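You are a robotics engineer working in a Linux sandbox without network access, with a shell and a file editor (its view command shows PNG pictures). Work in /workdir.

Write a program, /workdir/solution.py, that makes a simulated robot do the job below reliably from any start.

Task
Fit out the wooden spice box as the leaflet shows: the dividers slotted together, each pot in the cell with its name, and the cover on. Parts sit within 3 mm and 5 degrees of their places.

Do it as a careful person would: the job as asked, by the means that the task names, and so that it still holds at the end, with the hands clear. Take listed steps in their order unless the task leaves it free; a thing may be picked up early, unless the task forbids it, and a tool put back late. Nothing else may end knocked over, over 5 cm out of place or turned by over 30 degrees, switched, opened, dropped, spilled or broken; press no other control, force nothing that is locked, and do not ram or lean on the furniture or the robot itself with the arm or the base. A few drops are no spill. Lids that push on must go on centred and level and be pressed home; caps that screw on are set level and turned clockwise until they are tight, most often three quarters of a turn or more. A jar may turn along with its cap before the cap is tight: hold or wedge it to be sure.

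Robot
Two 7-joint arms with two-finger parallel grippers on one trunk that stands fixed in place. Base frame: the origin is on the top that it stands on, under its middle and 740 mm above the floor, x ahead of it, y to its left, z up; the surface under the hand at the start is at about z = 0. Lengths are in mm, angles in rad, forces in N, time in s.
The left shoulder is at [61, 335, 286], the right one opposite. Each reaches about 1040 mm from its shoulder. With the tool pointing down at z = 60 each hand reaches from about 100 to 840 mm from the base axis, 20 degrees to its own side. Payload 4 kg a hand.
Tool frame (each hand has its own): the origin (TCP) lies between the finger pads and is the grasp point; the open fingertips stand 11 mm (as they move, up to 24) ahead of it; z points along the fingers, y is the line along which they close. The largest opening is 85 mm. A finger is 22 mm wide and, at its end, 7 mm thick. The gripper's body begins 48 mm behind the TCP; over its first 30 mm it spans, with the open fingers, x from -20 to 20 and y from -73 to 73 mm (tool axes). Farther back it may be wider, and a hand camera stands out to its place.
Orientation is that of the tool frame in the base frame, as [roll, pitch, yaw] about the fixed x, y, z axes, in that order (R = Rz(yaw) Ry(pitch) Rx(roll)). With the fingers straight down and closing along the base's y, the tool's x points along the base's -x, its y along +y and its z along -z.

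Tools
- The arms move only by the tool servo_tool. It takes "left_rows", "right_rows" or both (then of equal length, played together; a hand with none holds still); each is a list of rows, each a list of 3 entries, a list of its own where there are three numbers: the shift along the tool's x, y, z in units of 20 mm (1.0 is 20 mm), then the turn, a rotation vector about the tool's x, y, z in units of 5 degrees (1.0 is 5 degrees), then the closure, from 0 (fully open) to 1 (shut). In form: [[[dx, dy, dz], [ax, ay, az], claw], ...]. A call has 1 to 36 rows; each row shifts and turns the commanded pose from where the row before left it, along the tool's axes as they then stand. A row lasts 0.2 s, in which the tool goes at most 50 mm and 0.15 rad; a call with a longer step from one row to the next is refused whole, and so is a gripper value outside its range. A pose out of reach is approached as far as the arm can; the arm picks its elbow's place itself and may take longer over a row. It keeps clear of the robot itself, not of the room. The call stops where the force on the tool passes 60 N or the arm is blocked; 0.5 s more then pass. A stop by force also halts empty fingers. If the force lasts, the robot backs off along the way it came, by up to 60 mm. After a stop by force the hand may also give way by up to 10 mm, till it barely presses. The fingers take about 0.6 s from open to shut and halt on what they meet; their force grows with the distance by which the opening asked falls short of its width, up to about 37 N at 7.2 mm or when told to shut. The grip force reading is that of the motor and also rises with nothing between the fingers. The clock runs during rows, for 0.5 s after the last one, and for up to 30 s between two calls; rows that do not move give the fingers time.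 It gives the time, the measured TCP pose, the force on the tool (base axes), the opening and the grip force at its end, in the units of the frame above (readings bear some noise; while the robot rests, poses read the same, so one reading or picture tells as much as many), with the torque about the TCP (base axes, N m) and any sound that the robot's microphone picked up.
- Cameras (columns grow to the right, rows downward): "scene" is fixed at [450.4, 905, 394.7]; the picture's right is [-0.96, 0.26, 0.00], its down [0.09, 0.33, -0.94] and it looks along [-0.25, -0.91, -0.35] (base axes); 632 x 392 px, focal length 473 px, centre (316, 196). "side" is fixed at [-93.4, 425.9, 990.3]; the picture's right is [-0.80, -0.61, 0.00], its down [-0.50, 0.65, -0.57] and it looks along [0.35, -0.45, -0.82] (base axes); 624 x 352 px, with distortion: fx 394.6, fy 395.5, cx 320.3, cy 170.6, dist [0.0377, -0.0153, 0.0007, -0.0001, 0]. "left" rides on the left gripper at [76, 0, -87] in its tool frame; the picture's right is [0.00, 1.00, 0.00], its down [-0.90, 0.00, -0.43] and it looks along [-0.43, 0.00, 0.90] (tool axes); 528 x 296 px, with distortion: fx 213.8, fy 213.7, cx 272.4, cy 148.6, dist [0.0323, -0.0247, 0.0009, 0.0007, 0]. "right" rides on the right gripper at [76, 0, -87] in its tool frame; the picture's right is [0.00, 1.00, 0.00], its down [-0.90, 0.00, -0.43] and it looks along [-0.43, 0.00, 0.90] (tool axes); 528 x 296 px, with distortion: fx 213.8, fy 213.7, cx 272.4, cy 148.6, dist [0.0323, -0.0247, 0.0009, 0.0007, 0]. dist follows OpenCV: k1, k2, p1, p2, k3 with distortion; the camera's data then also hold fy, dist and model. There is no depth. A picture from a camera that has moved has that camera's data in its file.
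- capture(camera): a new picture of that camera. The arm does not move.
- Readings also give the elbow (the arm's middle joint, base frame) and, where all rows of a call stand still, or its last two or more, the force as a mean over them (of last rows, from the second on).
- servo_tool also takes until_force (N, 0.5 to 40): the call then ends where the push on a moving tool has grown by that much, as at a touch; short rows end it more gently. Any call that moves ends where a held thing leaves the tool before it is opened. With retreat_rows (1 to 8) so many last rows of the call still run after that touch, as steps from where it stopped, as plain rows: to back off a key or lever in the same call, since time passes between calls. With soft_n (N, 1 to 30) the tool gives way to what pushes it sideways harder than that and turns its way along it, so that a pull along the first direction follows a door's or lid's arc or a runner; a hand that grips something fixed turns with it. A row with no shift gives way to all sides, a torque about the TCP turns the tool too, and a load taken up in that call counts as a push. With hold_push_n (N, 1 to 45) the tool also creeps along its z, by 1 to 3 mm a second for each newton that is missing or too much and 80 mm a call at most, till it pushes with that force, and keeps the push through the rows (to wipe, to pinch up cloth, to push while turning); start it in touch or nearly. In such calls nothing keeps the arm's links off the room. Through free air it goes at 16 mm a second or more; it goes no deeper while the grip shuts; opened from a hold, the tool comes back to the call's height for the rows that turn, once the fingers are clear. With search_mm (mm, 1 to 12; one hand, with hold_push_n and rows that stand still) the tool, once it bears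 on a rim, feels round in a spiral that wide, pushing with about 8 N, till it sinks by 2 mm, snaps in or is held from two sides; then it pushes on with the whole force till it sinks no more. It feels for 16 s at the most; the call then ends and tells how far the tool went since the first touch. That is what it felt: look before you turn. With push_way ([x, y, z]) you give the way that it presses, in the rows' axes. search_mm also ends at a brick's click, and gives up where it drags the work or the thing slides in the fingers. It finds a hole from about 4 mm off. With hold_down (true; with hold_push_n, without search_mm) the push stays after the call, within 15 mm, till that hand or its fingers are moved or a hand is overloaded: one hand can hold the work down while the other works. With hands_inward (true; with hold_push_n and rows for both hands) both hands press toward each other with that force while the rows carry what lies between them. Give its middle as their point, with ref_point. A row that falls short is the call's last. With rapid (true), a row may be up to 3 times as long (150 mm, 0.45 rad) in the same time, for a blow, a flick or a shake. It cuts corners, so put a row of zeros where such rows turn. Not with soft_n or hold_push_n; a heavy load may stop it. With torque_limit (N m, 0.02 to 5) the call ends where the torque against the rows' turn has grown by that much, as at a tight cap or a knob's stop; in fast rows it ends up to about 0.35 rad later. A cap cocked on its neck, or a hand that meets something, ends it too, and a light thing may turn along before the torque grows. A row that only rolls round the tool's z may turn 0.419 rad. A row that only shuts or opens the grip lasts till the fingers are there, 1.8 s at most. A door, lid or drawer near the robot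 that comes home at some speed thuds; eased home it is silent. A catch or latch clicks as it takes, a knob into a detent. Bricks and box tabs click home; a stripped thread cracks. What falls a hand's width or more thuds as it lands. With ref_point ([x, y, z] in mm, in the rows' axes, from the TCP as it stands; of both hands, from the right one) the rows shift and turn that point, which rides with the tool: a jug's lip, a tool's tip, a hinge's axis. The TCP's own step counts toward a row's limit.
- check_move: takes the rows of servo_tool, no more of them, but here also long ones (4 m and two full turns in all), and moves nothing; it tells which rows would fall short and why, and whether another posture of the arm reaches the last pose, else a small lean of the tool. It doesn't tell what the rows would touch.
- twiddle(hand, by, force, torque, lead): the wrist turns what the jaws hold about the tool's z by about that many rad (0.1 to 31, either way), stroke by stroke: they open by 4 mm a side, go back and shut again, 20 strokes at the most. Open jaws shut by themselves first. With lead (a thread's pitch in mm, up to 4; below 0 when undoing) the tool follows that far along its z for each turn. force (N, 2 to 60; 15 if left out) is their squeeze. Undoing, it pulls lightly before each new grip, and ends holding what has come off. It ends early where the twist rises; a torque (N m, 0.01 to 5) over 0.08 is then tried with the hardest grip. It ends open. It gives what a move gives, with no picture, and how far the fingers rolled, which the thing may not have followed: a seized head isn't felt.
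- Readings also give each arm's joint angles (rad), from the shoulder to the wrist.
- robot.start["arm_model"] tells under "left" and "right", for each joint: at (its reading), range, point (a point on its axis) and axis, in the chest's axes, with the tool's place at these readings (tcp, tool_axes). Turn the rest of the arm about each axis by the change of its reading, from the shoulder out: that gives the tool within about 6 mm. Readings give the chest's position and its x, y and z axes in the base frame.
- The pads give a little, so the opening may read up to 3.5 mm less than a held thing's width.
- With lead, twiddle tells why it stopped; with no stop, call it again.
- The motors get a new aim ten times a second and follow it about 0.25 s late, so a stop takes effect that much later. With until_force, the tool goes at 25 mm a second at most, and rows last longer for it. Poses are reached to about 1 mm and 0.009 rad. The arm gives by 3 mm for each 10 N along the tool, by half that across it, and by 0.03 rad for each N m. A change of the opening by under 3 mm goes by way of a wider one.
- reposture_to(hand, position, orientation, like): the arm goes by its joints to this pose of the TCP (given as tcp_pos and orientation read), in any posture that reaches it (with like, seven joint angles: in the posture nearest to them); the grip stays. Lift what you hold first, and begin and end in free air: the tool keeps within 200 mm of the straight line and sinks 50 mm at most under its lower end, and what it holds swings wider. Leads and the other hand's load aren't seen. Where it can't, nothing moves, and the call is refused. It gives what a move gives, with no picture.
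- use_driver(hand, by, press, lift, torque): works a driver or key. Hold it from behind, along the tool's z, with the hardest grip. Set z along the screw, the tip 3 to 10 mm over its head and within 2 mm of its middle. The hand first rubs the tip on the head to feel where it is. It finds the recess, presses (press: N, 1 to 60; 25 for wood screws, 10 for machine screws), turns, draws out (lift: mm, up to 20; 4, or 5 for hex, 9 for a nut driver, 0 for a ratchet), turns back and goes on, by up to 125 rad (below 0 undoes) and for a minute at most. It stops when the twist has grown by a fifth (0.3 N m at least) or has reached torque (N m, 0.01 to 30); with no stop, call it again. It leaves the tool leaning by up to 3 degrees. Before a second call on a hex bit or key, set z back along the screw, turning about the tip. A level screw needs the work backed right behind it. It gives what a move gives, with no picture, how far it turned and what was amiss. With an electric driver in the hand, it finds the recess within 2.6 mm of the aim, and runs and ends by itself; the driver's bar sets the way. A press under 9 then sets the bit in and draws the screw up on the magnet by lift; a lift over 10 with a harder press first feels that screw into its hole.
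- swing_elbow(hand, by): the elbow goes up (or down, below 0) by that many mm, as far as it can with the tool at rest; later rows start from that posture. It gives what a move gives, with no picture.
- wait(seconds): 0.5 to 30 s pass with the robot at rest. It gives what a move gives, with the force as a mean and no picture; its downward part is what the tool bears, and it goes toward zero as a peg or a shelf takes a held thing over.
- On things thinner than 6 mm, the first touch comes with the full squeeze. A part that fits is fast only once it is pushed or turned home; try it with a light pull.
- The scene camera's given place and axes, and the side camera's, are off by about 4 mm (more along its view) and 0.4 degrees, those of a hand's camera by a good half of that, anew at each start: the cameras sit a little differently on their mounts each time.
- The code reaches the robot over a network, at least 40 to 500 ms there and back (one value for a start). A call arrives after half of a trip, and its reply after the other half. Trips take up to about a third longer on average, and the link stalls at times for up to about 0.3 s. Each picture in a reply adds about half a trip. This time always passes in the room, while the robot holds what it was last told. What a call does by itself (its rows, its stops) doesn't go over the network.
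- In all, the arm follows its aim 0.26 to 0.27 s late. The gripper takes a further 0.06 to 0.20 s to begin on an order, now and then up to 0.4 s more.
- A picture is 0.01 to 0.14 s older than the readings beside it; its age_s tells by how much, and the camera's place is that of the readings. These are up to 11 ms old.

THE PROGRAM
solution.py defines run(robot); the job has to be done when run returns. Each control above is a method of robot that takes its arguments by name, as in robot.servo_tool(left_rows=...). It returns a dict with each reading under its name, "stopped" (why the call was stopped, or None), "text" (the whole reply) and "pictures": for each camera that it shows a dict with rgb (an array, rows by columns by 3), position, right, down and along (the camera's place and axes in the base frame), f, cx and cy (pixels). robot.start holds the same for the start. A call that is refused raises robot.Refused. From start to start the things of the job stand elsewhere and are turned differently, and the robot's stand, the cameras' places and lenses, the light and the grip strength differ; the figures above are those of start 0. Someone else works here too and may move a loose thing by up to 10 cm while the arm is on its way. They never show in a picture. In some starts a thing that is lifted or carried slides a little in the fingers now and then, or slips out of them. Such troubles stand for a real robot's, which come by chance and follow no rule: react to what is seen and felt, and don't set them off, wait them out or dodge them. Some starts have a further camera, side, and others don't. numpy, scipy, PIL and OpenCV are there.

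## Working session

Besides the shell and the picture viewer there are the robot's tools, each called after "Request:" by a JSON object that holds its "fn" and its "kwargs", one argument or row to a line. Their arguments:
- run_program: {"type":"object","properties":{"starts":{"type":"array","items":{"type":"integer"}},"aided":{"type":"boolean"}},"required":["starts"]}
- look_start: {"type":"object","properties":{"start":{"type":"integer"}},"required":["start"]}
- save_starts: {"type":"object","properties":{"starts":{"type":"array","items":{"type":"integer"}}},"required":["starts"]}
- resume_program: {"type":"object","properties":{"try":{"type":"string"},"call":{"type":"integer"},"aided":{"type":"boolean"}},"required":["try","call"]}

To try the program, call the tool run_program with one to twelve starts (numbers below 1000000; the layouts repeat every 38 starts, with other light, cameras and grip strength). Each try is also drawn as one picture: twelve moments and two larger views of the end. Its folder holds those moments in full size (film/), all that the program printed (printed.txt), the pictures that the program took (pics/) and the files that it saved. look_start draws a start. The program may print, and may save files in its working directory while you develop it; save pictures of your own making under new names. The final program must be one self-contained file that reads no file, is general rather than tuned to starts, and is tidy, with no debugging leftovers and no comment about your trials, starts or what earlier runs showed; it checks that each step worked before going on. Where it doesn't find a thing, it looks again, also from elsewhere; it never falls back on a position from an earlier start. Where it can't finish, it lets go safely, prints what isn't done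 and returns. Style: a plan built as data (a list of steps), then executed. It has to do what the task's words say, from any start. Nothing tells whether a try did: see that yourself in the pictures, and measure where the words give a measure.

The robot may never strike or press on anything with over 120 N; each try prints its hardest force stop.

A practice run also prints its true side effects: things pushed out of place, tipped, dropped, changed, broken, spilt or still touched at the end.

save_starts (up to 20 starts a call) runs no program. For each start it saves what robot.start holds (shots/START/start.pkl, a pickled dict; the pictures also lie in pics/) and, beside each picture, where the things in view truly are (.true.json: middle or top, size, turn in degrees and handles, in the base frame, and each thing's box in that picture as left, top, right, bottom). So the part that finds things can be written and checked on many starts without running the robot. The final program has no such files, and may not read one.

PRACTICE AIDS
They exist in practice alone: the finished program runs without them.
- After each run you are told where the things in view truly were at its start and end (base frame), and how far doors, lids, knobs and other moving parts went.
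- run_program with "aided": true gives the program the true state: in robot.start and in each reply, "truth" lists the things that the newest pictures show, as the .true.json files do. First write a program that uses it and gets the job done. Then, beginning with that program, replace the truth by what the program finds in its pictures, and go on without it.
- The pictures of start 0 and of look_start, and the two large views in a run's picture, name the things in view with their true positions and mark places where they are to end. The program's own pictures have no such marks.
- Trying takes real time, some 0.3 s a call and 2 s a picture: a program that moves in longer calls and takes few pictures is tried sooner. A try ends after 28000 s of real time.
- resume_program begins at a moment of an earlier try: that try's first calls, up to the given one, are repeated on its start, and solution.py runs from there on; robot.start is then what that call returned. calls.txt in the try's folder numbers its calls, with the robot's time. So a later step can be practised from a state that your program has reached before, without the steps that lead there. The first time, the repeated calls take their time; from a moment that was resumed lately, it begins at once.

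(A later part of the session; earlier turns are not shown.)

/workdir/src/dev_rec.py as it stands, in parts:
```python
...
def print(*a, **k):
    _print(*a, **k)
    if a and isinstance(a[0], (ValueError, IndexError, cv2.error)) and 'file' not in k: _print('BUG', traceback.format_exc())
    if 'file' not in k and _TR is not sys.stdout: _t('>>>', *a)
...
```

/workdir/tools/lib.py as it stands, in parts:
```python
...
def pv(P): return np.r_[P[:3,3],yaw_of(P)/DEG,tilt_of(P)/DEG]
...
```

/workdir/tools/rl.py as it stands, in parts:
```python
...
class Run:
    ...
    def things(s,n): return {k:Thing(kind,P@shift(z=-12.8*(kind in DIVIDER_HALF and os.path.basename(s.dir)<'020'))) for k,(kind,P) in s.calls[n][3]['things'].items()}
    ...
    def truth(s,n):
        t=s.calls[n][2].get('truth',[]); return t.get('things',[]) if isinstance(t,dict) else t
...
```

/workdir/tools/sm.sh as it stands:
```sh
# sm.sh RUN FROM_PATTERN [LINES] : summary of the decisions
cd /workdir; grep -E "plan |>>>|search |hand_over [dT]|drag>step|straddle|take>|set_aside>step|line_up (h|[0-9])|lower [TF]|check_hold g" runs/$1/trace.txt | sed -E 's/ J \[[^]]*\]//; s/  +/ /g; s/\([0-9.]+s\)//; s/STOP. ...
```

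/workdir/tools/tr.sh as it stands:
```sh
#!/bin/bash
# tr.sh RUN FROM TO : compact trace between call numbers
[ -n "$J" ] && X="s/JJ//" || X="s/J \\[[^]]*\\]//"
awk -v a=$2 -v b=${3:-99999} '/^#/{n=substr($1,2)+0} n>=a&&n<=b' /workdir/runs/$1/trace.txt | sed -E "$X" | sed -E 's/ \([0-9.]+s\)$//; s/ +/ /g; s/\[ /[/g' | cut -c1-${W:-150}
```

```bash
cd /workdir && bash tools/tr.sh 027_start1 226 262 | grep -vE "PIC|refine|side_view" | cut -c1-120 | head -50; bash tools/sm.sh 027_start1 "left divider doesn't go in" 200 | grep -E "plan|lower|>>>" | uniq -c; cd tools; python3 - <<'EOF'
from rl import *
R=Run('027_start1')
for n in R.pics:
    if 228<n<262 or n in range(395,400):
        T=R.truth(n); print(n,R.last[n][0],[(t['name'][:5],np.round(t['centre'],1).tolist(),t['yaw'],t.get('tilt')) for t in T if t['name'][:4] in('wood','long') or t['name']=='short divider' and t['centre'][1]<100])
print({k:pv(t.pose) for k,t in R.things(245 if 245 in R.pics else min(m for m in R.pics if m>245)).items() if k in('box','long divider','left divider')})
EOF
```

```text
 locate box [306.8 -129.1 0. -141.9 0. ]
#227 554s post_watcher>travel>go l[15] [412.5 25.5 173.8] F [0.2 0.5 -0.3] gap 44.8 
 check_hold grip [-16.5 0. 19.6 0.5 -0. 180. ]
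#229 557s approach>approach>slide r[4] [321.9 -95.7 96.7] F [-0.3 -0.5 0.1] gap 4.2 
#230 560s set_in>approach>approach r[11] [321.6 -95.7 74.8] F [-0.4 0.2 -0.2] gap 4.2 
 check_hold grip [-16.4 0.1 19.7 0.2 -0. 179.9]
#233 562s set_in>line_up>step r[2] [321.5 -98.2 72.8] F [0.1 -0.9 -0.8] gap 4.2 
 check_hold grip [-16.5 0.2 19.6 0. -0.1 179.8]
#236 565s set_in>line_up>step r[2] [323.5 -97.2 74.1] F [-0.7 -0.5 0.6] gap 4.2 
 check_hold grip [-16.5 0.2 19.6 0.1 -0.1 179.8]
#239 568s set_in>line_up>step r[2] [322.3 -97.7 74. ] F [-0.5 0.6 -0.1] gap 4.2 
 check_hold grip [-16.4 0.2 19.6 0.2 -0.1 179.8]
 line_up height 33.0 err [-0.3 -0.2 33. 0.2 -0.1 0. ]
#242 570s set_in>lower>step r[3] [322.3 -97.7 73.9] F [0. -0.3 -0.4] gap 4.2 
#243 573s set_in>lower>step r[7] [321.9 -97. 68.2] F [0. 0.1 0. ] gap 4.2 
#244 575s set_in>lower>step r[6] [321.2 -97.2 64.5] F [0.1 -0.1 -0.4] gap 4.2 
#245 577s set_in>lower>step r[9] [321.5 -96.9 53.6] F [0.9 0. 0.2] gap 4.2 STOP stopped in row 8 (right hand): the force
#246 579s set_in>lower>step r[18] [321.7 -96.8 53.6] F [-0.1 -0.8 1.1] gap 4.2 STOP stopped in row 5 (right hand): the f
 lower False
#247 581s install>set_in>step r[5] [321.5 -97. 73.2] F [-0.2 0.3 -0.1] gap 4.2 
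 check_hold grip [-16.4 0.2 19.5 -0.2 -0.1 179.8]
 line_up height 32.2 err [0.5 0.2 32.2 0.2 0.1 0. ]
#250 584s set_in>lower>step r[3] [321.4 -97.1 73. ] F [0.3 0. -0.4] gap 4.2 
#251 586s set_in>lower>step r[6] [321.6 -97.2 67.9] F [-1. -0.6 -0.2] gap 4.2 
#252 588s set_in>lower>step r[6] [321.9 -96.9 63.6] F [0. 0.1 -0.4] gap 4.2 
#253 590s set_in>lower>step r[9] [321.9 -96.5 53.8] F [-0.4 -0.8 1. ] gap 4.2 STOP stopped in row 7 (right hand): the fo
#254 592s set_in>lower>step r[18] [322. -96.6 53.8] F [0.4 0.4 1.3] gap 4.2 STOP stopped in row 4 (right hand): the forc
 lower False
#255 594s install>set_in>step r[5] [322.1 -97.8 71.8] F [-0.5 0.8 0.9] gap 4.2 
 check_hold grip [-16.3 0.3 19.6 -0.1 -0.1 179.8]
 line_up height 30.7 err [-0.4 0.2 30.7 0.2 0. 0.1]
#258 597s set_in>lower>step r[3] [321.9 -97.9 71.6] F [-0.1 -0.5 0.7] gap 4.2 
#259 599s set_in>lower>step r[6] [321.7 -96.8 69.1] F [0. 0.7 -1.2] gap 4.2 
#260 601s set_in>lower>step r[6] [322. -97.6 64.2] F [0.7 -0.8 -0.2] gap 4.2 
#261 603s set_in>lower>step r[9] [322. -97.1 53.2] F [0.2 0.5 -0.2] gap 4.2 STOP stopped in row 8 (right hand): the forc
#262 605s set_in>lower>step r[18] [321.9 -96.6 53.1] F [-1.4 -0.5 0.6] gap 4.2 STOP stopped in row 6 (right hand): the f
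 lower False
      1 >>> the left divider doesn't go in
      1  plan left divider right open 15 least 0 tool [ 622.2 -669.6 35.2] lean 0 
      9  lower False 
      1 >>> the left divider doesn't go in
      1  plan left divider right open 0 least 0 tool [ 607.3 -658.8 34.3] lean 0 
      1  plan left divider right open 34 least 0 tool [ 561.4 -653.1 29.5] lean 0 
      1  lower True 
      1 >>> Done: install the left divider
      1  plan right divider left open 15 least 0 tool [367.9 334.1 45.2] lean 0 
      1  plan right divider left open 15 least 0 tool [366.5 333.1 45.2] lean 0 
      1 >>> TEST DROP right divider
      1 >>> the right divider is not between the fingers
      1  plan right divider left open 15 least 0 tool [ 301.4 -156.7 59.1] lean 23 
      1  lower True 
      1 >>> Done: install the right divider
      1 >>> clock 1216 calls 620 cpu 102
231 right [('woode', [307.0, -130.0, 19.0], -142.0, 0), ('long ', [307.0, -129.0, 21.0], 38.0, 0), ('short', [332.0, -109.0, 55.0], -52.0, 180)]
232 left [('woode', [307.0, -130.0, 19.0], -142.0, 0), ('long ', [307.0, -129.0, 21.0], 38.0, 0), ('short', [332.0, -109.0, 55.0], -52.0, 180)]
234 right [('woode', [307.0, -130.0, 19.0], -142.0, 0), ('long ', [307.0, -129.0, 21.0], 38.0, 0), ('short', [332.0, -111.0, 53.0], -52.0, 180)]
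235 left [('woode', [307.0, -130.0, 19.0], -142.0, 0), ('long ', [307.0, -129.0, 21.0], 38.0, 0), ('short', [332.0, -111.0, 53.0], -52.0, 180)]
237 right [('woode', [307.0, -130.0, 19.0], -142.0, 0), ('long ', [307.0, -129.0, 21.0], 38.0, 0), ('short', [333.0, -110.0, 54.0], -52.0, 180)]
238 left [('woode', [307.0, -130.0, 19.0], -142.0, 0), ('long ', [307.0, -129.0, 21.0], 38.0, 0), ('short', [333.0, -110.0, 54.0], -52.0, 180)]
240 right [('woode', [307.0, -130.0, 19.0], -142.0, 0), ('long ', [307.0, -129.0, 21.0], 38.0, 0), ('short', [332.0, -111.0, 54.0], -52.0, 180)]
241 left [('woode', [307.0, -130.0, 19.0], -142.0, 0), ('long ', [307.0, -129.0, 21.0], 38.0, 0), ('short', [332.0, -111.0, 54.0], -52.0, 180)]
248 right [('woode', [307.0, -130.0, 19.0], -142.0, 0), ('long ', [307.0, -130.0, 21.0], 38.0, 0), ('short', [331.0, -110.0, 53.0], -52.0, 180)]
249 left [('woode', [307.0, -130.0, 19.0], -142.0, 0), ('long ', [307.0, -130.0, 21.0], 38.0, 0), ('short', [331.0, -110.0, 53.0], -52.0, 180)]
256 right [('woode', [307.0, -130.0, 19.0], -142.0, 0), ('long ', [307.0, -130.0, 21.0], 38.0, 0), ('short', [332.0, -111.0, 52.0], -52.0, 180)]
257 left [('woode', [307.0, -130.0, 19.0], -142.0, 0), ('long ', [307.0, -130.0, 21.0], 38.0, 0), ('short', [332.0, -111.0, 52.0], -52.0, 180)]
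395 left [('woode', [306.0, -131.0, 19.0], -142.0, 0), ('long ', [306.0, -131.0, 21.0], 38.0, 0), ('short', [331.0, -112.0, 55.0], 128.0, 179)]
{'box': array([ 306.96, -129.28,    0.01, -142.02,    0.  ]), 'long divider': array([ 306.96, -129.28,   21.31, -142.02,    0.  ]), 'left divider': array([ 332.51, -109.75,   54.33,  128.  ,    0.24])}
```

```bash
cd /workdir && ls && wc -l src/*.py && cat build.sh && ls runs | tail -40
```

```text
build.sh
hist
pics
runs
shots
solution.py
src
start0
tmp
tools
   146 src/a_head.py
   168 src/b_shapes.py
   260 src/c_sight.py
   327 src/d_search.py
    65 src/dev_collect.py
    62 src/dev_ins.py
    96 src/dev_rec.py
   314 src/e_arm.py
   932 src/f_job.py
  2370 total
#!/bin/bash
# build.sh [rec [PDIV PPOT PCOV SALT [LAST]]]
cd /workdir; cat src/[a-z]_*.py ${1:+src/dev_$1.py} > solution.py
[ -n "$2" ] && { echo "PDIV, PPOT, PCOV, SALT = $2, $3, $4, $5"; cat src/dev_drop.txt; echo "PLAN = PLAN[:${6:-99}]"; } >> solution.py
python3 -c "import ast;ast.parse(open('solution.py').read())"; wc -l solution.py
023_start27
023_start36
023_start4
024_start1
024_start10
024_start16
024_start18
024_start20
024_start22
024_start24
024_start26
024_start29
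024_start31
024_start35
024_start5
025_start0
025_start11
025_start12
025_start14
025_start17
025_start2
025_start24
025_start3
025_start5
025_start6
025_start7
025_start9
026_start5
027_start1
027_start10
027_start13
027_start15
027_start19
027_start21
027_start23
027_start25
027_start28
027_start30
027_start4
027_start8
```

```bash
cd /workdir && cat src/a_head.py src/b_shapes.py
```

```text
"""Fit out the spice box: slot the dividers in, set the six pots in their cells, put the cover on.

Everything is found with the hand cameras. Poses are 4 x 4 matrices in the base frame, lengths
are in mm and angles in rad. The job is the list PLAN at the end of this file.
"""
import copy
import itertools
from collections import namedtuple

import cv2
import numpy as np
from scipy.ndimage import gaussian_filter1d, maximum_filter
from scipy.optimize import linear_sum_assignment
from scipy.spatial.distance import cdist
from scipy.spatial.transform import Rotation

# ---------------------------------------------------------------------------------------------
# The parts. The frames of the box, the cover and the pots lie in the middle of their undersides,
# that of a divider in its very middle; x runs along the long side or the lettering.
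# ---------------------------------------------------------------------------------------------
BOX_OUTER, BOX_LIP, BOX_INNER = (103.8, 71.8), (98.25, 66.25), (94.1, 62.1)     # half sizes
FLOOR_Z, SHOULDER_Z, GUIDE_Z, LIP_Z = 8.5, 30.7, 33.7, 37.7
DOT_RADIUS, DOT_OFFSET = 12.2, -0.95
DIVIDER_HEIGHT, DIVIDER_THICKNESS, NOTCH, CROSSING = 25.6, 4.0, 5.8, 32.0
DIVIDER_HALF = {"long": 93.2, "short": 61.2}
BOARD_Z, BOARD_HALF = 12.0, {"divider board": (225.0, 80.0), "jar board": (125.0, 85.0)}
RACK_Z, SLOT_Z = BOARD_Z + DIVIDER_HEIGHT / 2, FLOOR_Z + DIVIDER_HEIGHT / 2     # of a divider's middle
POT_RADIUS, JAR_RADIUS, WINDOW_RADIUS = 24.5, 23.8, 20.9
POT_HEIGHT, LID_HEIGHT = 47.5, 11.3
COVER_TOP, COVER_WINDOW, COVER_INNER = (103.4, 71.4), (88.3, 56.4), (99.5, 67.2)
COVER_BAR, COVER_HEIGHT, COVER_REST = 8.85, 34.0, 7.0           # it may rest on the edge of a board
KNOB_RADIUS, KNOB_FOOT, KNOB_TOP = 10.8, 45.0, 57.2
LEAFLET_HALF, LEAFLET_SLOPE, LEAFLET_LEAN = 210.0, 306.0, np.radians(30)
CELLS = {"turmeric": (-64.0, 32.0), "chilli": (0.0, 32.0), "cardamom": (64.0, 32.0),
         "salt": (-64.0, -32.0), "mustard": (0.0, -32.0), "cumin": (64.0, -32.0)}
LETTERING = {"turmeric": (30.7, 4.0), "chilli": (30.3, 6.7), "cardamom": (31.0, 3.8),      # width and height
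             "salt": (26.2, 7.5), "mustard": (30.5, 4.5), "cumin": (30.5, 6.7)}


class Trouble(Exception):
    """A step did not go as planned."""


class Lost(Trouble):
    """A thing has to be looked for."""

    def __init__(self, name):
        super().__init__(f"the {name} is not in sight")
        self.name = name


class Dropped(Exception):
    """The fingers don't hold what they should."""


# ---------------------------------------------------------------------------------------------
# Geometry
# ---------------------------------------------------------------------------------------------
DEG = np.pi / 180
DOWN = np.diag([-1.0, 1.0, -1.0, 1.0])


def shift(x=0.0, y=0.0, z=0.0):
    pose = np.eye(4)
    pose[:3, 3] = x, y, z
    return pose


def turn(x=0.0, y=0.0, z=0.0):
    pose = np.eye(4)
    pose[:3, :3] = cv2.Rodrigues(np.array([x, y, z], float))[0]
    return pose


def twist(six):
    """The pose of a shift and a rotation vector."""
    return shift(*six[:3]) @ turn(*six[3:])


def untwist(pose):
    return np.r_[pose[:3, 3], Rotation.from_matrix(pose[:3, :3]).as_rotvec()]


def inverse(pose):
    return np.linalg.inv(pose)


def carry(pose, points):
    return np.asarray(points, float) @ pose[:3, :3].T + pose[:3, 3]


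def unit(vectors):
    return vectors / (np.linalg.norm(vectors, axis=-1, keepdims=True) + 1e-12)


def wrap(angle):
    return (angle + np.pi) % (2 * np.pi) - np.pi


def yaw_of(pose):
    return np.arctan2(pose[1, 0], pose[0, 0])


def tilt_of(pose):
    return np.arccos(np.clip(pose[2, 2], -1, 1))


def slope_and_roll(pose):
    """What is left of an orientation without its yaw: a turn about y, and one about x after it."""
    return turn(y=-np.arcsin(np.clip(pose[2, 0], -1, 1))), turn(x=np.arctan2(pose[2, 1], pose[2, 2]))


def flat(x, y, z, yaw):
    return shift(x, y, z) @ turn(z=yaw)


def pointing_down(point, yaw, lean=0.0):
    """A tool pose; a positive lean swings the fingers toward the camera's side."""
    return flat(*point, yaw) @ DOWN @ turn(y=lean)


def heading(tool):
    """The turn about the vertical of one or more tool poses, which may lean."""
    return np.arctan2(-tool[..., 1, 0] - tool[..., 0, 1], tool[..., 1, 1] - tool[..., 0, 0])


def yaw_and_swing(tool):
    """Split a tool's orientation into its turn about the vertical and its lean."""
    yaw = heading(tool)
    return yaw, untwist(DOWN @ turn(z=-yaw) @ tool)[3:]


def alike(one, other, mm, angle):
    error = untwist(inverse(one) @ other)
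    return np.linalg.norm(error[:3]) < mm and np.linalg.norm(error[3:]) < angle


def grid(*axes):
    return np.stack(np.meshgrid(*axes, indexing="ij"), -1).reshape(-1, len(axes))


def best_of(entries):
    """Of tuples that begin with a score, the one with the highest."""
    return max(entries, key=lambda entry: entry[0])


# ---------------------------------------------------------------------------------------------
# Shapes: what the cameras should see, and what the hands must not hit
# ---------------------------------------------------------------------------------------------
MATERIALS = ["table", "board", "walnut", "beech", "paper", "brass", *CELLS]


def cuboid(material, x, y, z):
    return MATERIALS.index(material), False, np.array([x, y, z], float)


def disc(material, radius, z, x=0.0, y=0.0):
    return MATERIALS.index(material), True, np.array([(x - radius, x + radius), (y - radius, y + radius), z])


def frame(material, outer, inner, z):
    """Four cuboids round a rectangular opening."""
    return ([cuboid(material, (-outer[0], outer[0]), sorted((s * inner[1], s * outer[1])), z) for s in (-1, 1)]
            + [cuboid(material, sorted((s * inner[0], s * outer[0])), (-inner[1], inner[1]), z) for s in (-1, 1)])


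class Shape:
    """Cuboids and upright cylinders, square to the shape's own axes."""

    def __init__(self, solids):
        self.material, self.round, spans = map(np.array, zip(*solids))
        self.middle, self.half = spans.mean(-1), np.ptp(spans, axis=-1) / 2
        self.low, self.high = spans[..., 0].min(0), spans[..., 1].max(0)
        points, tangents = [], []
        for middle, half, is_round in zip(self.middle, self.half, self.round):
            if is_round:
                angles = np.linspace(0, 2 * np.pi, 40, endpoint=False)
                for end in (-1, 1)[int(half[2] < 1):]:
                    points += [middle + half * [np.cos(a), np.sin(a), end] for a in angles]
                    tangents += [[-np.sin(a), np.cos(a), 0] for a in angles]
                continue
            for axis, ends in itertools.product(range(3), grid([-1, 1], [-1, 1])):
                count = max(int(half[axis] / 2), 2)
                shares = (np.arange(count) + 0.5) * 2 / count - 1
                points += [middle + half * np.insert(ends * 1.0, axis, share) for share in shares]
                tangents += [np.eye(3)[axis]] * count
        self.points, self.tangents = np.array(points), np.array(tangents)

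    def edges(self, eye):
        """Points and directions of all edges, with the cylinders' outlines as seen from eye."""
        points, tangents = [self.points], [self.tangents]
        for middle, half in zip(self.middle[self.round], self.half[self.round]):
            out = (eye - middle)[:2]
            count = int(half[2] / 1.5)
            if count and np.hypot(*out) > half[0]:
                sides = np.arctan2(out[1], out[0]) + np.arccos(half[0] / np.hypot(*out)) * np.array([-1, 1])
                angle, share = grid(sides, (np.arange(count) + 0.5) * 2 / count - 1).T
                points.append(middle + half * np.c_[np.cos(angle), np.sin(angle), share])
                tangents.append(np.tile([0.0, 0.0, 1.0], (2 * count, 1)))
        return np.vstack(points), np.vstack(tangents)

    def cast(self, eye, rays):
        """Where rays from eye first meet the shape: distance in ray lengths, material, flat faces' normal."""
        start = (eye - self.middle)[:, None]
        rays = np.where(np.abs(rays) < 1e-9, 1e-9, rays)
        centre, spread = -start / rays, self.half[:, None] / np.abs(rays)
        across = (rays[:, :2] ** 2).sum(-1)
        nearest = -(start[self.round, :, :2] * rays[:, :2]).sum(-1) / across
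        chord = nearest ** 2 - ((start[self.round, :, :2] ** 2).sum(-1) - self.half[self.round, :1] ** 2) / across
        centre[self.round, :, :2] = nearest[..., None]
        spread[self.round, :, :2] = (np.sign(chord) * np.sqrt(np.abs(chord)))[..., None]
        enter = (centre - spread).max(-1)
        enter[(enter > (centre + spread).min(-1)) | (enter < 0)] = np.inf
        solid, each = enter.argmin(0), np.arange(len(rays))
        normal = -np.eye(3)[(centre - spread)[solid, each].argmax(-1)] * np.sign(rays)
        normal[self.round[solid], :2] = 0
        return enter[solid, each], self.material[solid], normal

    def distance(self, points):
        """How far points lie from the shape; far ones are measured from the cuboid round it."""
        def beyond(over):
            return np.linalg.norm(np.maximum(over, 0), axis=-1) + np.minimum(over.max(-1), 0)
        rough = beyond(np.maximum(self.low - points, points - self.high))
        offset = points[rough < 70][:, None] - self.middle
        over = np.abs(offset) - self.half
        over[:, self.round, 0] = np.linalg.norm(offset[:, self.round, :2], axis=-1) - self.half[self.round, 0]
        over[:, self.round, 1] = -np.inf
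        rough[rough < 70] = beyond(over).min(-1)
        return rough


def pot_solids(name, x=0.0, y=0.0, z=0.0):
    neck, top = z + POT_HEIGHT - LID_HEIGHT, z + POT_HEIGHT
    return [disc(name, JAR_RADIUS, (z, neck), x, y), disc("brass", POT_RADIUS, (neck, top), x, y),
            disc(name, WINDOW_RADIUS, (top, top + 0.1), x, y)]


def box_solids():
    solids = frame("walnut", BOX_OUTER, BOX_INNER, (0, SHOULDER_Z))
    solids += frame("walnut", BOX_LIP, BOX_INNER, (SHOULDER_Z, LIP_Z))
    long, wide = BOX_INNER
    solids.append(cuboid("paper", (-long, long), (-wide, wide), (0, FLOOR_Z)))
    solids += [disc(name, DOT_RADIUS, (FLOOR_Z, FLOOR_Z + 0.05), x, y + DOT_OFFSET)
               for name, (x, y) in CELLS.items() if name != "salt"]
    for end, side in grid([-1, 1], [-1, 1]):
        beside = np.sort(side * np.array([2.5, 6.5]))
        solids.append(cuboid("beech", sorted((end * (long - 5), end * long)), beside, (FLOOR_Z, GUIDE_Z)))
        solids += [cuboid("beech", x + beside, sorted((end * (wide - 5), end * wide)), (FLOOR_Z, GUIDE_Z))
                   for x in (-CROSSING, CROSSING)]
    return solids


def divider_shape(half, notches, edge):
    """A strip with notches at these x, cut from its upper edge (1) or its lower one (-1)."""
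    thick, cuts = (-DIVIDER_THICKNESS / 2, DIVIDER_THICKNESS / 2), [x + s * NOTCH / 2 for x in notches for s in (-1, 1)]
    whole, notched = (sorted((0, side * DIVIDER_HEIGHT / 2)) for side in (-edge, edge))
    return Shape([cuboid("beech", (-half, half), thick, whole)]
                 + [cuboid("beech", x, thick, notched) for x in np.reshape([-half, *cuts, half], (-1, 2))])


def cover_shape():
    top = (COVER_HEIGHT - 5, COVER_HEIGHT)
    return Shape(frame("walnut", BOX_OUTER, COVER_INNER, (0, top[0]))
                 + frame("walnut", COVER_TOP, COVER_WINDOW, top)
                 + [cuboid("walnut", (-COVER_WINDOW[0], COVER_WINDOW[0]), (-COVER_BAR, COVER_BAR), top),
                    disc("brass", 7.5, (COVER_HEIGHT, KNOB_FOOT)),
                    disc("brass", KNOB_RADIUS, (KNOB_FOOT, KNOB_TOP))])


SHAPES = {"box": Shape(box_solids()), "cover": cover_shape(),
          "long": divider_shape(DIVIDER_HALF["long"], (-CROSSING, CROSSING), 1),
          "short": divider_shape(DIVIDER_HALF["short"], (0,), -1),
          "leaflet": Shape([cuboid("paper", (-LEAFLET_HALF, LEAFLET_HALF), (0, 2), (0, LEAFLET_SLOPE))]),
          "stand": Shape([cuboid("paper", (-LEAFLET_HALF, LEAFLET_HALF), (z * np.tan(LEAFLET_LEAN), 200), (0, z))
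                          for z in (40, 120, 200)]),
          **{name: Shape([cuboid("board", (-x, x), (-y, y), (0, BOARD_Z))]) for name, (x, y) in BOARD_HALF.items()},
          **{name: Shape(pot_solids(name)) for name in CELLS}}


class Thing:
    def __init__(self, kind, pose):
        self.kind, self.pose, self.shape = kind, pose, SHAPES[kind]

    @property
    def middle(self):
        return carry(self.pose, (self.shape.low + self.shape.high) / 2)

    @property
    def corners(self):
        """The eight corners round each of its solids."""
        return carry(self.pose, self.shape.middle[:, None] + self.shape.half[:, None] * grid(*[(-1, 1)] * 3))

    def distance(self, points):
        return self.shape.distance(carry(inverse(self.pose), points))


def cast(things, eye, rays):
    """Distance, material, upward share of the normal and thing's number for each ray; -1 is no thing."""
    depth, material = np.full(len(rays), np.inf), np.zeros(len(rays), int)
    upward, owner = np.ones(len(rays)), np.full(len(rays), -1)
    for number, thing in enumerate(things):
        start, ways = carry(inverse(thing.pose), eye), rays @ thing.pose[:3, :3]
        low, high = thing.shape.low, thing.shape.high
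        miss = np.linalg.norm(np.cross(unit(ways), (low + high) / 2 - start), axis=-1)
        near = np.flatnonzero(miss < np.linalg.norm(high - low) / 2)
        if len(near):
            far, stuff, normal = thing.shape.cast(start, ways[near])
            first = far < depth[near]
            near = near[first]
            depth[near], material[near], owner[near] = far[first], stuff[first], number
            upward[near] = normal[first] @ thing.pose[2, :3]
    return depth, material, upward, owner
```

```bash
cd /workdir && cat src/c_sight.py
```

```text
# ---------------------------------------------------------------------------------------------
# Pictures
# ---------------------------------------------------------------------------------------------
def fingertip(gap):
    """How far the fingertips stand ahead of the TCP at this opening."""
    return float(np.interp(gap, [0, 25, 50, 70, 85], [23.8, 22.8, 19.8, 15.5, 11.0]))


def finger_outlines(gap):
    """Corners round the fingers and their links, in the tool frame."""
    parts = ([(12, -1, 1), (12, 8, 1), (12, -1, -38), (12, 16, -38)],
             [(14, 0, -36), (14, 20, -34), (20, -8, -55), (20, 42, -50), (20, 42, -75), (20, -8, -75)])
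    return [[(face * x, side * (gap / 2 + out), fingertip(gap) + z) for x, out, z in part for face in (-1, 1)]
            for part in parts for side in (-1, 1)]


HAND_OUTLINES = [grid(x, y, z) for x, y, z in (([-25, 25], [-45, 45], [-48, -90]), ([-50, 50], [-50, 50], [-85, -300]),
                                               ([40, 110], [-25, 25], [-75, -130]))]


def tones(rgb):
    """Warmth, greenness and brightness of colours, on a log scale."""
    red, green, blue = np.moveaxis(np.log(rgb + 12.0), -1, 0)
    return np.stack([red - blue, green - (red + blue) / 2, np.log((rgb.mean(-1) + 12.0) / 140)], -1)


# Against a grey table: least and most warmth, the greenness at each, its spread, least and most brightness.
PALETTE = {"table": (-0.06, 0.05, 0.0, 0.0, 0.025, -0.8, 0.3),
           "board": (0.06, 0.16, -0.005, -0.01, 0.022, -1.6, -0.4),
           "walnut": (0.4, 0.85, -0.06, -0.065, 0.035, -1.4, -0.2),
           "beech": (0.45, 0.85, 0.02, 0.025, 0.028, -1.2, 0.25),
           "paper": (0.2, 0.35, -0.005, 0.005, 0.025, -0.25, 0.8),
           "brass": (0.6, 1.4, 0.13, 0.29, 0.06, -0.9, 0.4),
           "turmeric": (1.1, 2.8, 0.2, 0.85, 0.12, -0.6, 0.2),
           "chilli": (0.5, 1.9, -0.2, -0.47, 0.08, -0.9, -0.1),
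           "cardamom": (0.3, 0.8, 0.13, 0.36, 0.05, -0.9, 0.1),
           "salt": (0.15, 0.26, -0.02, -0.025, 0.02, -0.4, 0.8),
           "mustard": (0.25, 0.45, -0.045, -0.06, 0.03, -1.7, -0.5),
           "cumin": (0.5, 1.05, 0.02, 0.12, 0.035, -0.9, -0.2)}
TONE_RANGES = np.array([PALETTE[name] for name in MATERIALS], np.float32)


def likeness(tone, material):
    """From 0 to 1, how well tones suit a material, given by name or by numbers."""
    number = MATERIALS.index(material) if isinstance(material, str) else material
    cold, warm, green_cold, green_warm, spread, dark, light = np.moveaxis(TONE_RANGES[number], -1, 0)
    warmth, green, bright = np.moveaxis(tone, -1, 0)
    nearest = np.clip(warmth, cold, warm)
    off = (((warmth - nearest) / (0.025 + 0.15 * np.abs(nearest))) ** 2
           + ((green - green_cold - (green_warm - green_cold) * (nearest - cold) / (warm - cold)) / spread) ** 2
           + ((bright - np.clip(bright, dark, light)) / 0.15) ** 2)
    return np.exp(-off / 2)


def background(tone):
    return np.maximum(likeness(tone, "table"), likeness(tone, "board"))


class Eye:
    """What is learnt about one hand's camera: how it really sits, and its colour cast."""

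    def __init__(self):
        self.correction, self.calibrated = np.eye(4), False
        self.mounts, self.casts = [], []

    @property
    def mount(self):
        """The camera's nominal place on the tool, with the noise of the readings averaged out."""
        return self.mounts[0] @ twist(np.mean([untwist(inverse(self.mounts[0]) @ m) for m in self.mounts], 0))


class View:
    def __init__(self, picture, eye, tool, gap):
        self.eye = eye
        axes = np.array([picture["right"], picture["down"], picture["along"]]).T
        self.given = shift(*picture["position"])
        self.given[:3, :3] = Rotation.from_matrix(axes).as_matrix()
        eye.mounts.append(inverse(tool) @ self.given)
        self.focal = np.array([picture["f"], picture.get("fy", picture["f"])])
        self.centre = np.array([picture["cx"], picture["cy"]])
        self.lens = picture.get("dist", [0.0] * 5)
        self.free = np.ones(picture["rgb"].shape[:2], np.uint8)
        self.hide([carry(self.tool, corners) for corners in finger_outlines(gap)])
        self.rgb = self.balanced(picture["rgb"].astype(np.float32))
        self.white = picture["rgb"].min(-1) > 240                   # too bright to have a colour
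        self.known, self.images = 0.0, {}

    @property
    def camera(self):
        return self.given @ self.eye.correction

    @property
    def origin(self):
        return self.camera[:3, 3]

    @property
    def tool(self):
        """The tool's pose, finer than the arm reads it."""
        return self.given @ inverse(self.eye.mount)

    def outline(self, solids):
        """The pixels at the picture's rim, and behind or next to some convex solids, each given by its corners."""
        mask = np.zeros_like(self.free)
        for corners in solids:
            between = np.linspace(corners[:, None], corners[None], 12).reshape(-1, 3)
            pixels, depth = self.project(between, limit=1.7)
            if depth.max() > 10:
                cv2.fillConvexPoly(mask, cv2.convexHull(pixels[depth > 10].round().astype(np.int32)), 1)
        return cv2.dilate(mask, np.ones((5, 5), np.uint8), borderValue=1)

    def hide(self, solids):
        self.free = self.free & (1 - self.outline(solids))

    def beside(self, things):
        """This view with the colours that some things account for taken as ground, and without the leaflet."""
        view, tone = copy.copy(self), tones(self.rgb)
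        view.images = {}
        for thing in things:
            if thing.kind == "leaflet":
                view.hide(thing.corners)
                continue
            for number in np.unique(thing.shape.material):
                outline = self.outline(thing.corners[thing.shape.material == number])
                view.known = np.maximum(view.known, outline * likeness(tone, number))
        return view

    def balanced(self, rgb):
        """The picture scaled so that the table, which is the bluest large area, is mid grey."""
        smooth = cv2.blur(rgb, (5, 5))[self.free > 0]
        smooth = smooth[(smooth.min(-1) > 0.6 * np.median(smooth)) & (smooth.max(-1) < 252)]
        warmth = np.log(smooth[:, 0] / smooth[:, 2])
        self.eye.casts.append(np.percentile(warmth, 5))
        bluest = max(np.median(self.eye.casts), np.percentile(warmth, 0.5))
        return rgb * (128 / np.median(smooth[warmth < bluest + 0.04], axis=0)).astype(np.float32)

    def looks_like(self, material):
        """An image of how well each pixel suits a material, or is "ground" or else "stuff", "white" or else "dull"."""
        if material not in self.images:
            tone = tones(self.rgb)
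            if material in ("ground", "stuff"):
                like = np.abs(np.maximum(background(tone), self.known) - (material == "stuff"))
            elif material in ("white", "dull"):
                like = self.white == (material == "white")
            else:
                like = likeness(tone, material)
                like -= 0.8 * np.minimum(like, self.known)
            self.images[material] = cv2.GaussianBlur(like.astype(np.float32), (0, 0), 0.7)
        return self.images[material]

    def project(self, points, limit=1.6):
        """Pixels of points in the base frame, and their depths."""
        local = carry(inverse(self.camera), points)
        x, y = np.moveaxis(local[..., :2] / np.maximum(local[..., 2:], 1.0), -1, 0)
        k1, k2, p1, p2, k3 = self.lens
        r2 = np.minimum(x * x + y * y, limit ** 2)
        scale = 1 + r2 * (k1 + r2 * (k2 + r2 * k3))
        bent = np.stack([x * scale + 2 * p1 * x * y + p2 * (r2 + 2 * x * x),
                         y * scale + p1 * (r2 + 2 * y * y) + 2 * p2 * x * y], -1)
        return bent * self.focal + self.centre, local[..., 2]

    def sample(self, image, points):
        """An image's values at points in the base frame, and whether each point is in the picture."""
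        pixels, depth = self.project(points)
        pixels = np.where(depth[..., None] > 20, pixels, -9).astype(np.float32)
        rows = np.resize(pixels, (depth.size // 256 + 1, 256, 2))
        values = cv2.remap(image, rows, None, cv2.INTER_LINEAR, borderMode=cv2.BORDER_REPLICATE)
        seen = cv2.remap(self.free, rows, None, cv2.INTER_NEAREST) > 0
        return np.resize(values, depth.shape + image.shape[2:]), np.resize(seen, depth.shape)


# ---------------------------------------------------------------------------------------------
# Fitting a shape's edges to pictures
# ---------------------------------------------------------------------------------------------
ON_TABLE = np.array([30, 30, 0.02, 1e-4, 1e-4, 0.3])         # how far each of the six ways may give
FIXED = np.array([4, 4, 4, 0.02, 0.02, 0.02]) / 1000
PROPPED = np.array([30, 30, 8, 0.08, 0.08, 0.3])
ANYHOW = np.array([30, 30, 30, 0.3, 0.3, 0.3])
MOUNT_ERROR = np.array([2.5, 2.5, 4.0, 0.005, 0.005, 0.005])


def find_edges(view, thing, others, reach):
    """Look across each visible edge of a thing, by up to reach pixels, for the edge in the picture.

    Gives the edges' points, the directions across them in pixels per mm, the misses in pixels,
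    and weights, which are zero where no fitting edge shows.
    """
    eye = view.origin
    points, tangents = thing.shape.edges(carry(inverse(thing.pose), eye))
    points, tangents = carry(thing.pose, points), tangents @ thing.pose[:3, :3].T
    seen = view.sample(view.free, points)[1]
    points, across = points[seen], unit(np.cross(tangents[seen], points[seen] - eye))
    if not seen.any():
        return points, across, np.zeros(0), np.zeros(0)
    pixels = view.project(points)[0]
    along = unit(view.project(points + 0.1 * tangents[seen])[0] - pixels)
    moved = view.project(points + 0.1 * across)[0] - pixels
    scale = 10 * np.abs(along[:, 0] * moved[:, 1] - along[:, 1] * moved[:, 0]) + 1e-6
    pixel = across / scale[:, None]
    rays = points + np.array([-2, -0.05, 0.05, 2])[:, None, None] * pixel - eye
    depth, material, upward, owner = (a.reshape(4, -1) for a in cast([thing, *others], eye, rays.reshape(-1, 3)))
    face = material * 2 + (upward > 0.7)
    front = depth[1:3].min(0)
    keep = ((np.abs(front - 1) * np.linalg.norm(rays[1], axis=-1) < 2.5) & (face[1] != face[2])
            & (face[0] == face[1]) & (face[2] == face[3]) & (owner[1:3] == 0).any(0))
    if not keep.any():
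        return points[keep], across[keep], np.zeros(0), np.zeros(0)
    points, pixel, material, upward = points[keep], pixel[keep], material[1:3, keep], upward[1:3, keep]
    steps = np.arange(-reach - 3, reach + 3.1, 0.5)
    rgb, seen = view.sample(view.rgb, points[:, None] + steps[:, None] * pixel[:, None])
    slope = 2 * gaussian_filter1d(rgb, 1.4, axis=1, order=1)
    strength = np.linalg.norm(slope, axis=-1)
    tone = tones(rgb)
    like = likeness(tone[None], material[..., None])
    like = np.where(material[..., None] == 0, 1 - like[::-1], like)
    suits = (0.2 + np.roll(like[0], 4, 1)) * (0.2 + np.roll(like[1], -4, 1)) / 1.44
    shaded = (material[0] == material[1])[:, None]
    suits *= np.where(shaded, 0.5 * (slope.sum(-1) * (upward[1] - upward[0])[:, None] > 0), 1)
    peak = (strength >= np.roll(strength, 1, 1)) & (strength >= np.roll(strength, -1, 1)) & (np.abs(steps) <= reach)
    worth = suits * strength / (strength + 15) * (peak & seen & np.roll(seen, 4, 1) & np.roll(seen, -4, 1))
    best = (worth * np.exp(-0.5 * (steps / reach) ** 2)).argmax(1).clip(1, len(steps) - 2)
    each = np.arange(len(best))
    before, top, after = (strength[each, best + k] for k in (-1, 0, 1))
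    miss = steps[best] + 0.25 * ((after - before) / (2 * top - before - after + 1e-6)).clip(-1, 1)
    return points, (across * scale[:, None])[keep], miss, worth[each, best] * (top > 3)


def fit(thing, views, others=(), freedom=ON_TABLE, reaches=(6, 4, 2.5, 2), axes=None, calibrate=None):
    """Move a thing till its edges lie on those in the views; with calibrate, correct that eye too.

    The freedom counts along axes, by default the base frame's in the thing's middle. Gives the
    share of the thing's visible edges that were found in place.
    """
    start = axes = shift(*thing.middle) if axes is None else axes
    offset, found = inverse(axes) @ thing.pose, 0.0
    for reach in reaches:
        slopes, misses, weights = [], [], []
        for view in views:
            points, across, miss, weight = find_edges(view, thing, others, reach)
            slope = [np.c_[across @ pose[:3, :3], np.cross(points - pose[:3, 3], across) @ pose[:3, :3]]
                     for pose in (axes, view.camera)]
            slopes.append(np.c_[slope[0], -slope[1] * (view.eye is calibrate)])
            misses.append(miss)
            weights.append(weight)
        slope, miss, weight = np.vstack(slopes), np.concatenate(misses), np.concatenate(weights)
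        if len(miss) < 12:
            return 0.0
        drift = np.r_[untwist(inverse(start) @ axes), untwist(calibrate.correction if calibrate else np.eye(4))]
        stiffness, step = 1 / np.r_[freedom, MOUNT_ERROR] ** 2, np.zeros(12)
        for width in reach * np.array([0.8, 0.5, 0.35, 0.25, 0.25]):
            trust = weight / (1 + ((miss - slope @ step) / width) ** 2) ** 2
            step = np.linalg.solve((slope.T * trust) @ slope + np.diag(stiffness),
                                   (slope.T * trust) @ miss - stiffness * drift)
        axes = axes @ twist(step[:6])
        thing.pose = axes @ offset
        if calibrate:
            calibrate.correction = calibrate.correction @ twist(step[6:])
        found = np.mean((np.abs(miss - slope @ step) < 1) & (weight > 0.06))
    return found
```

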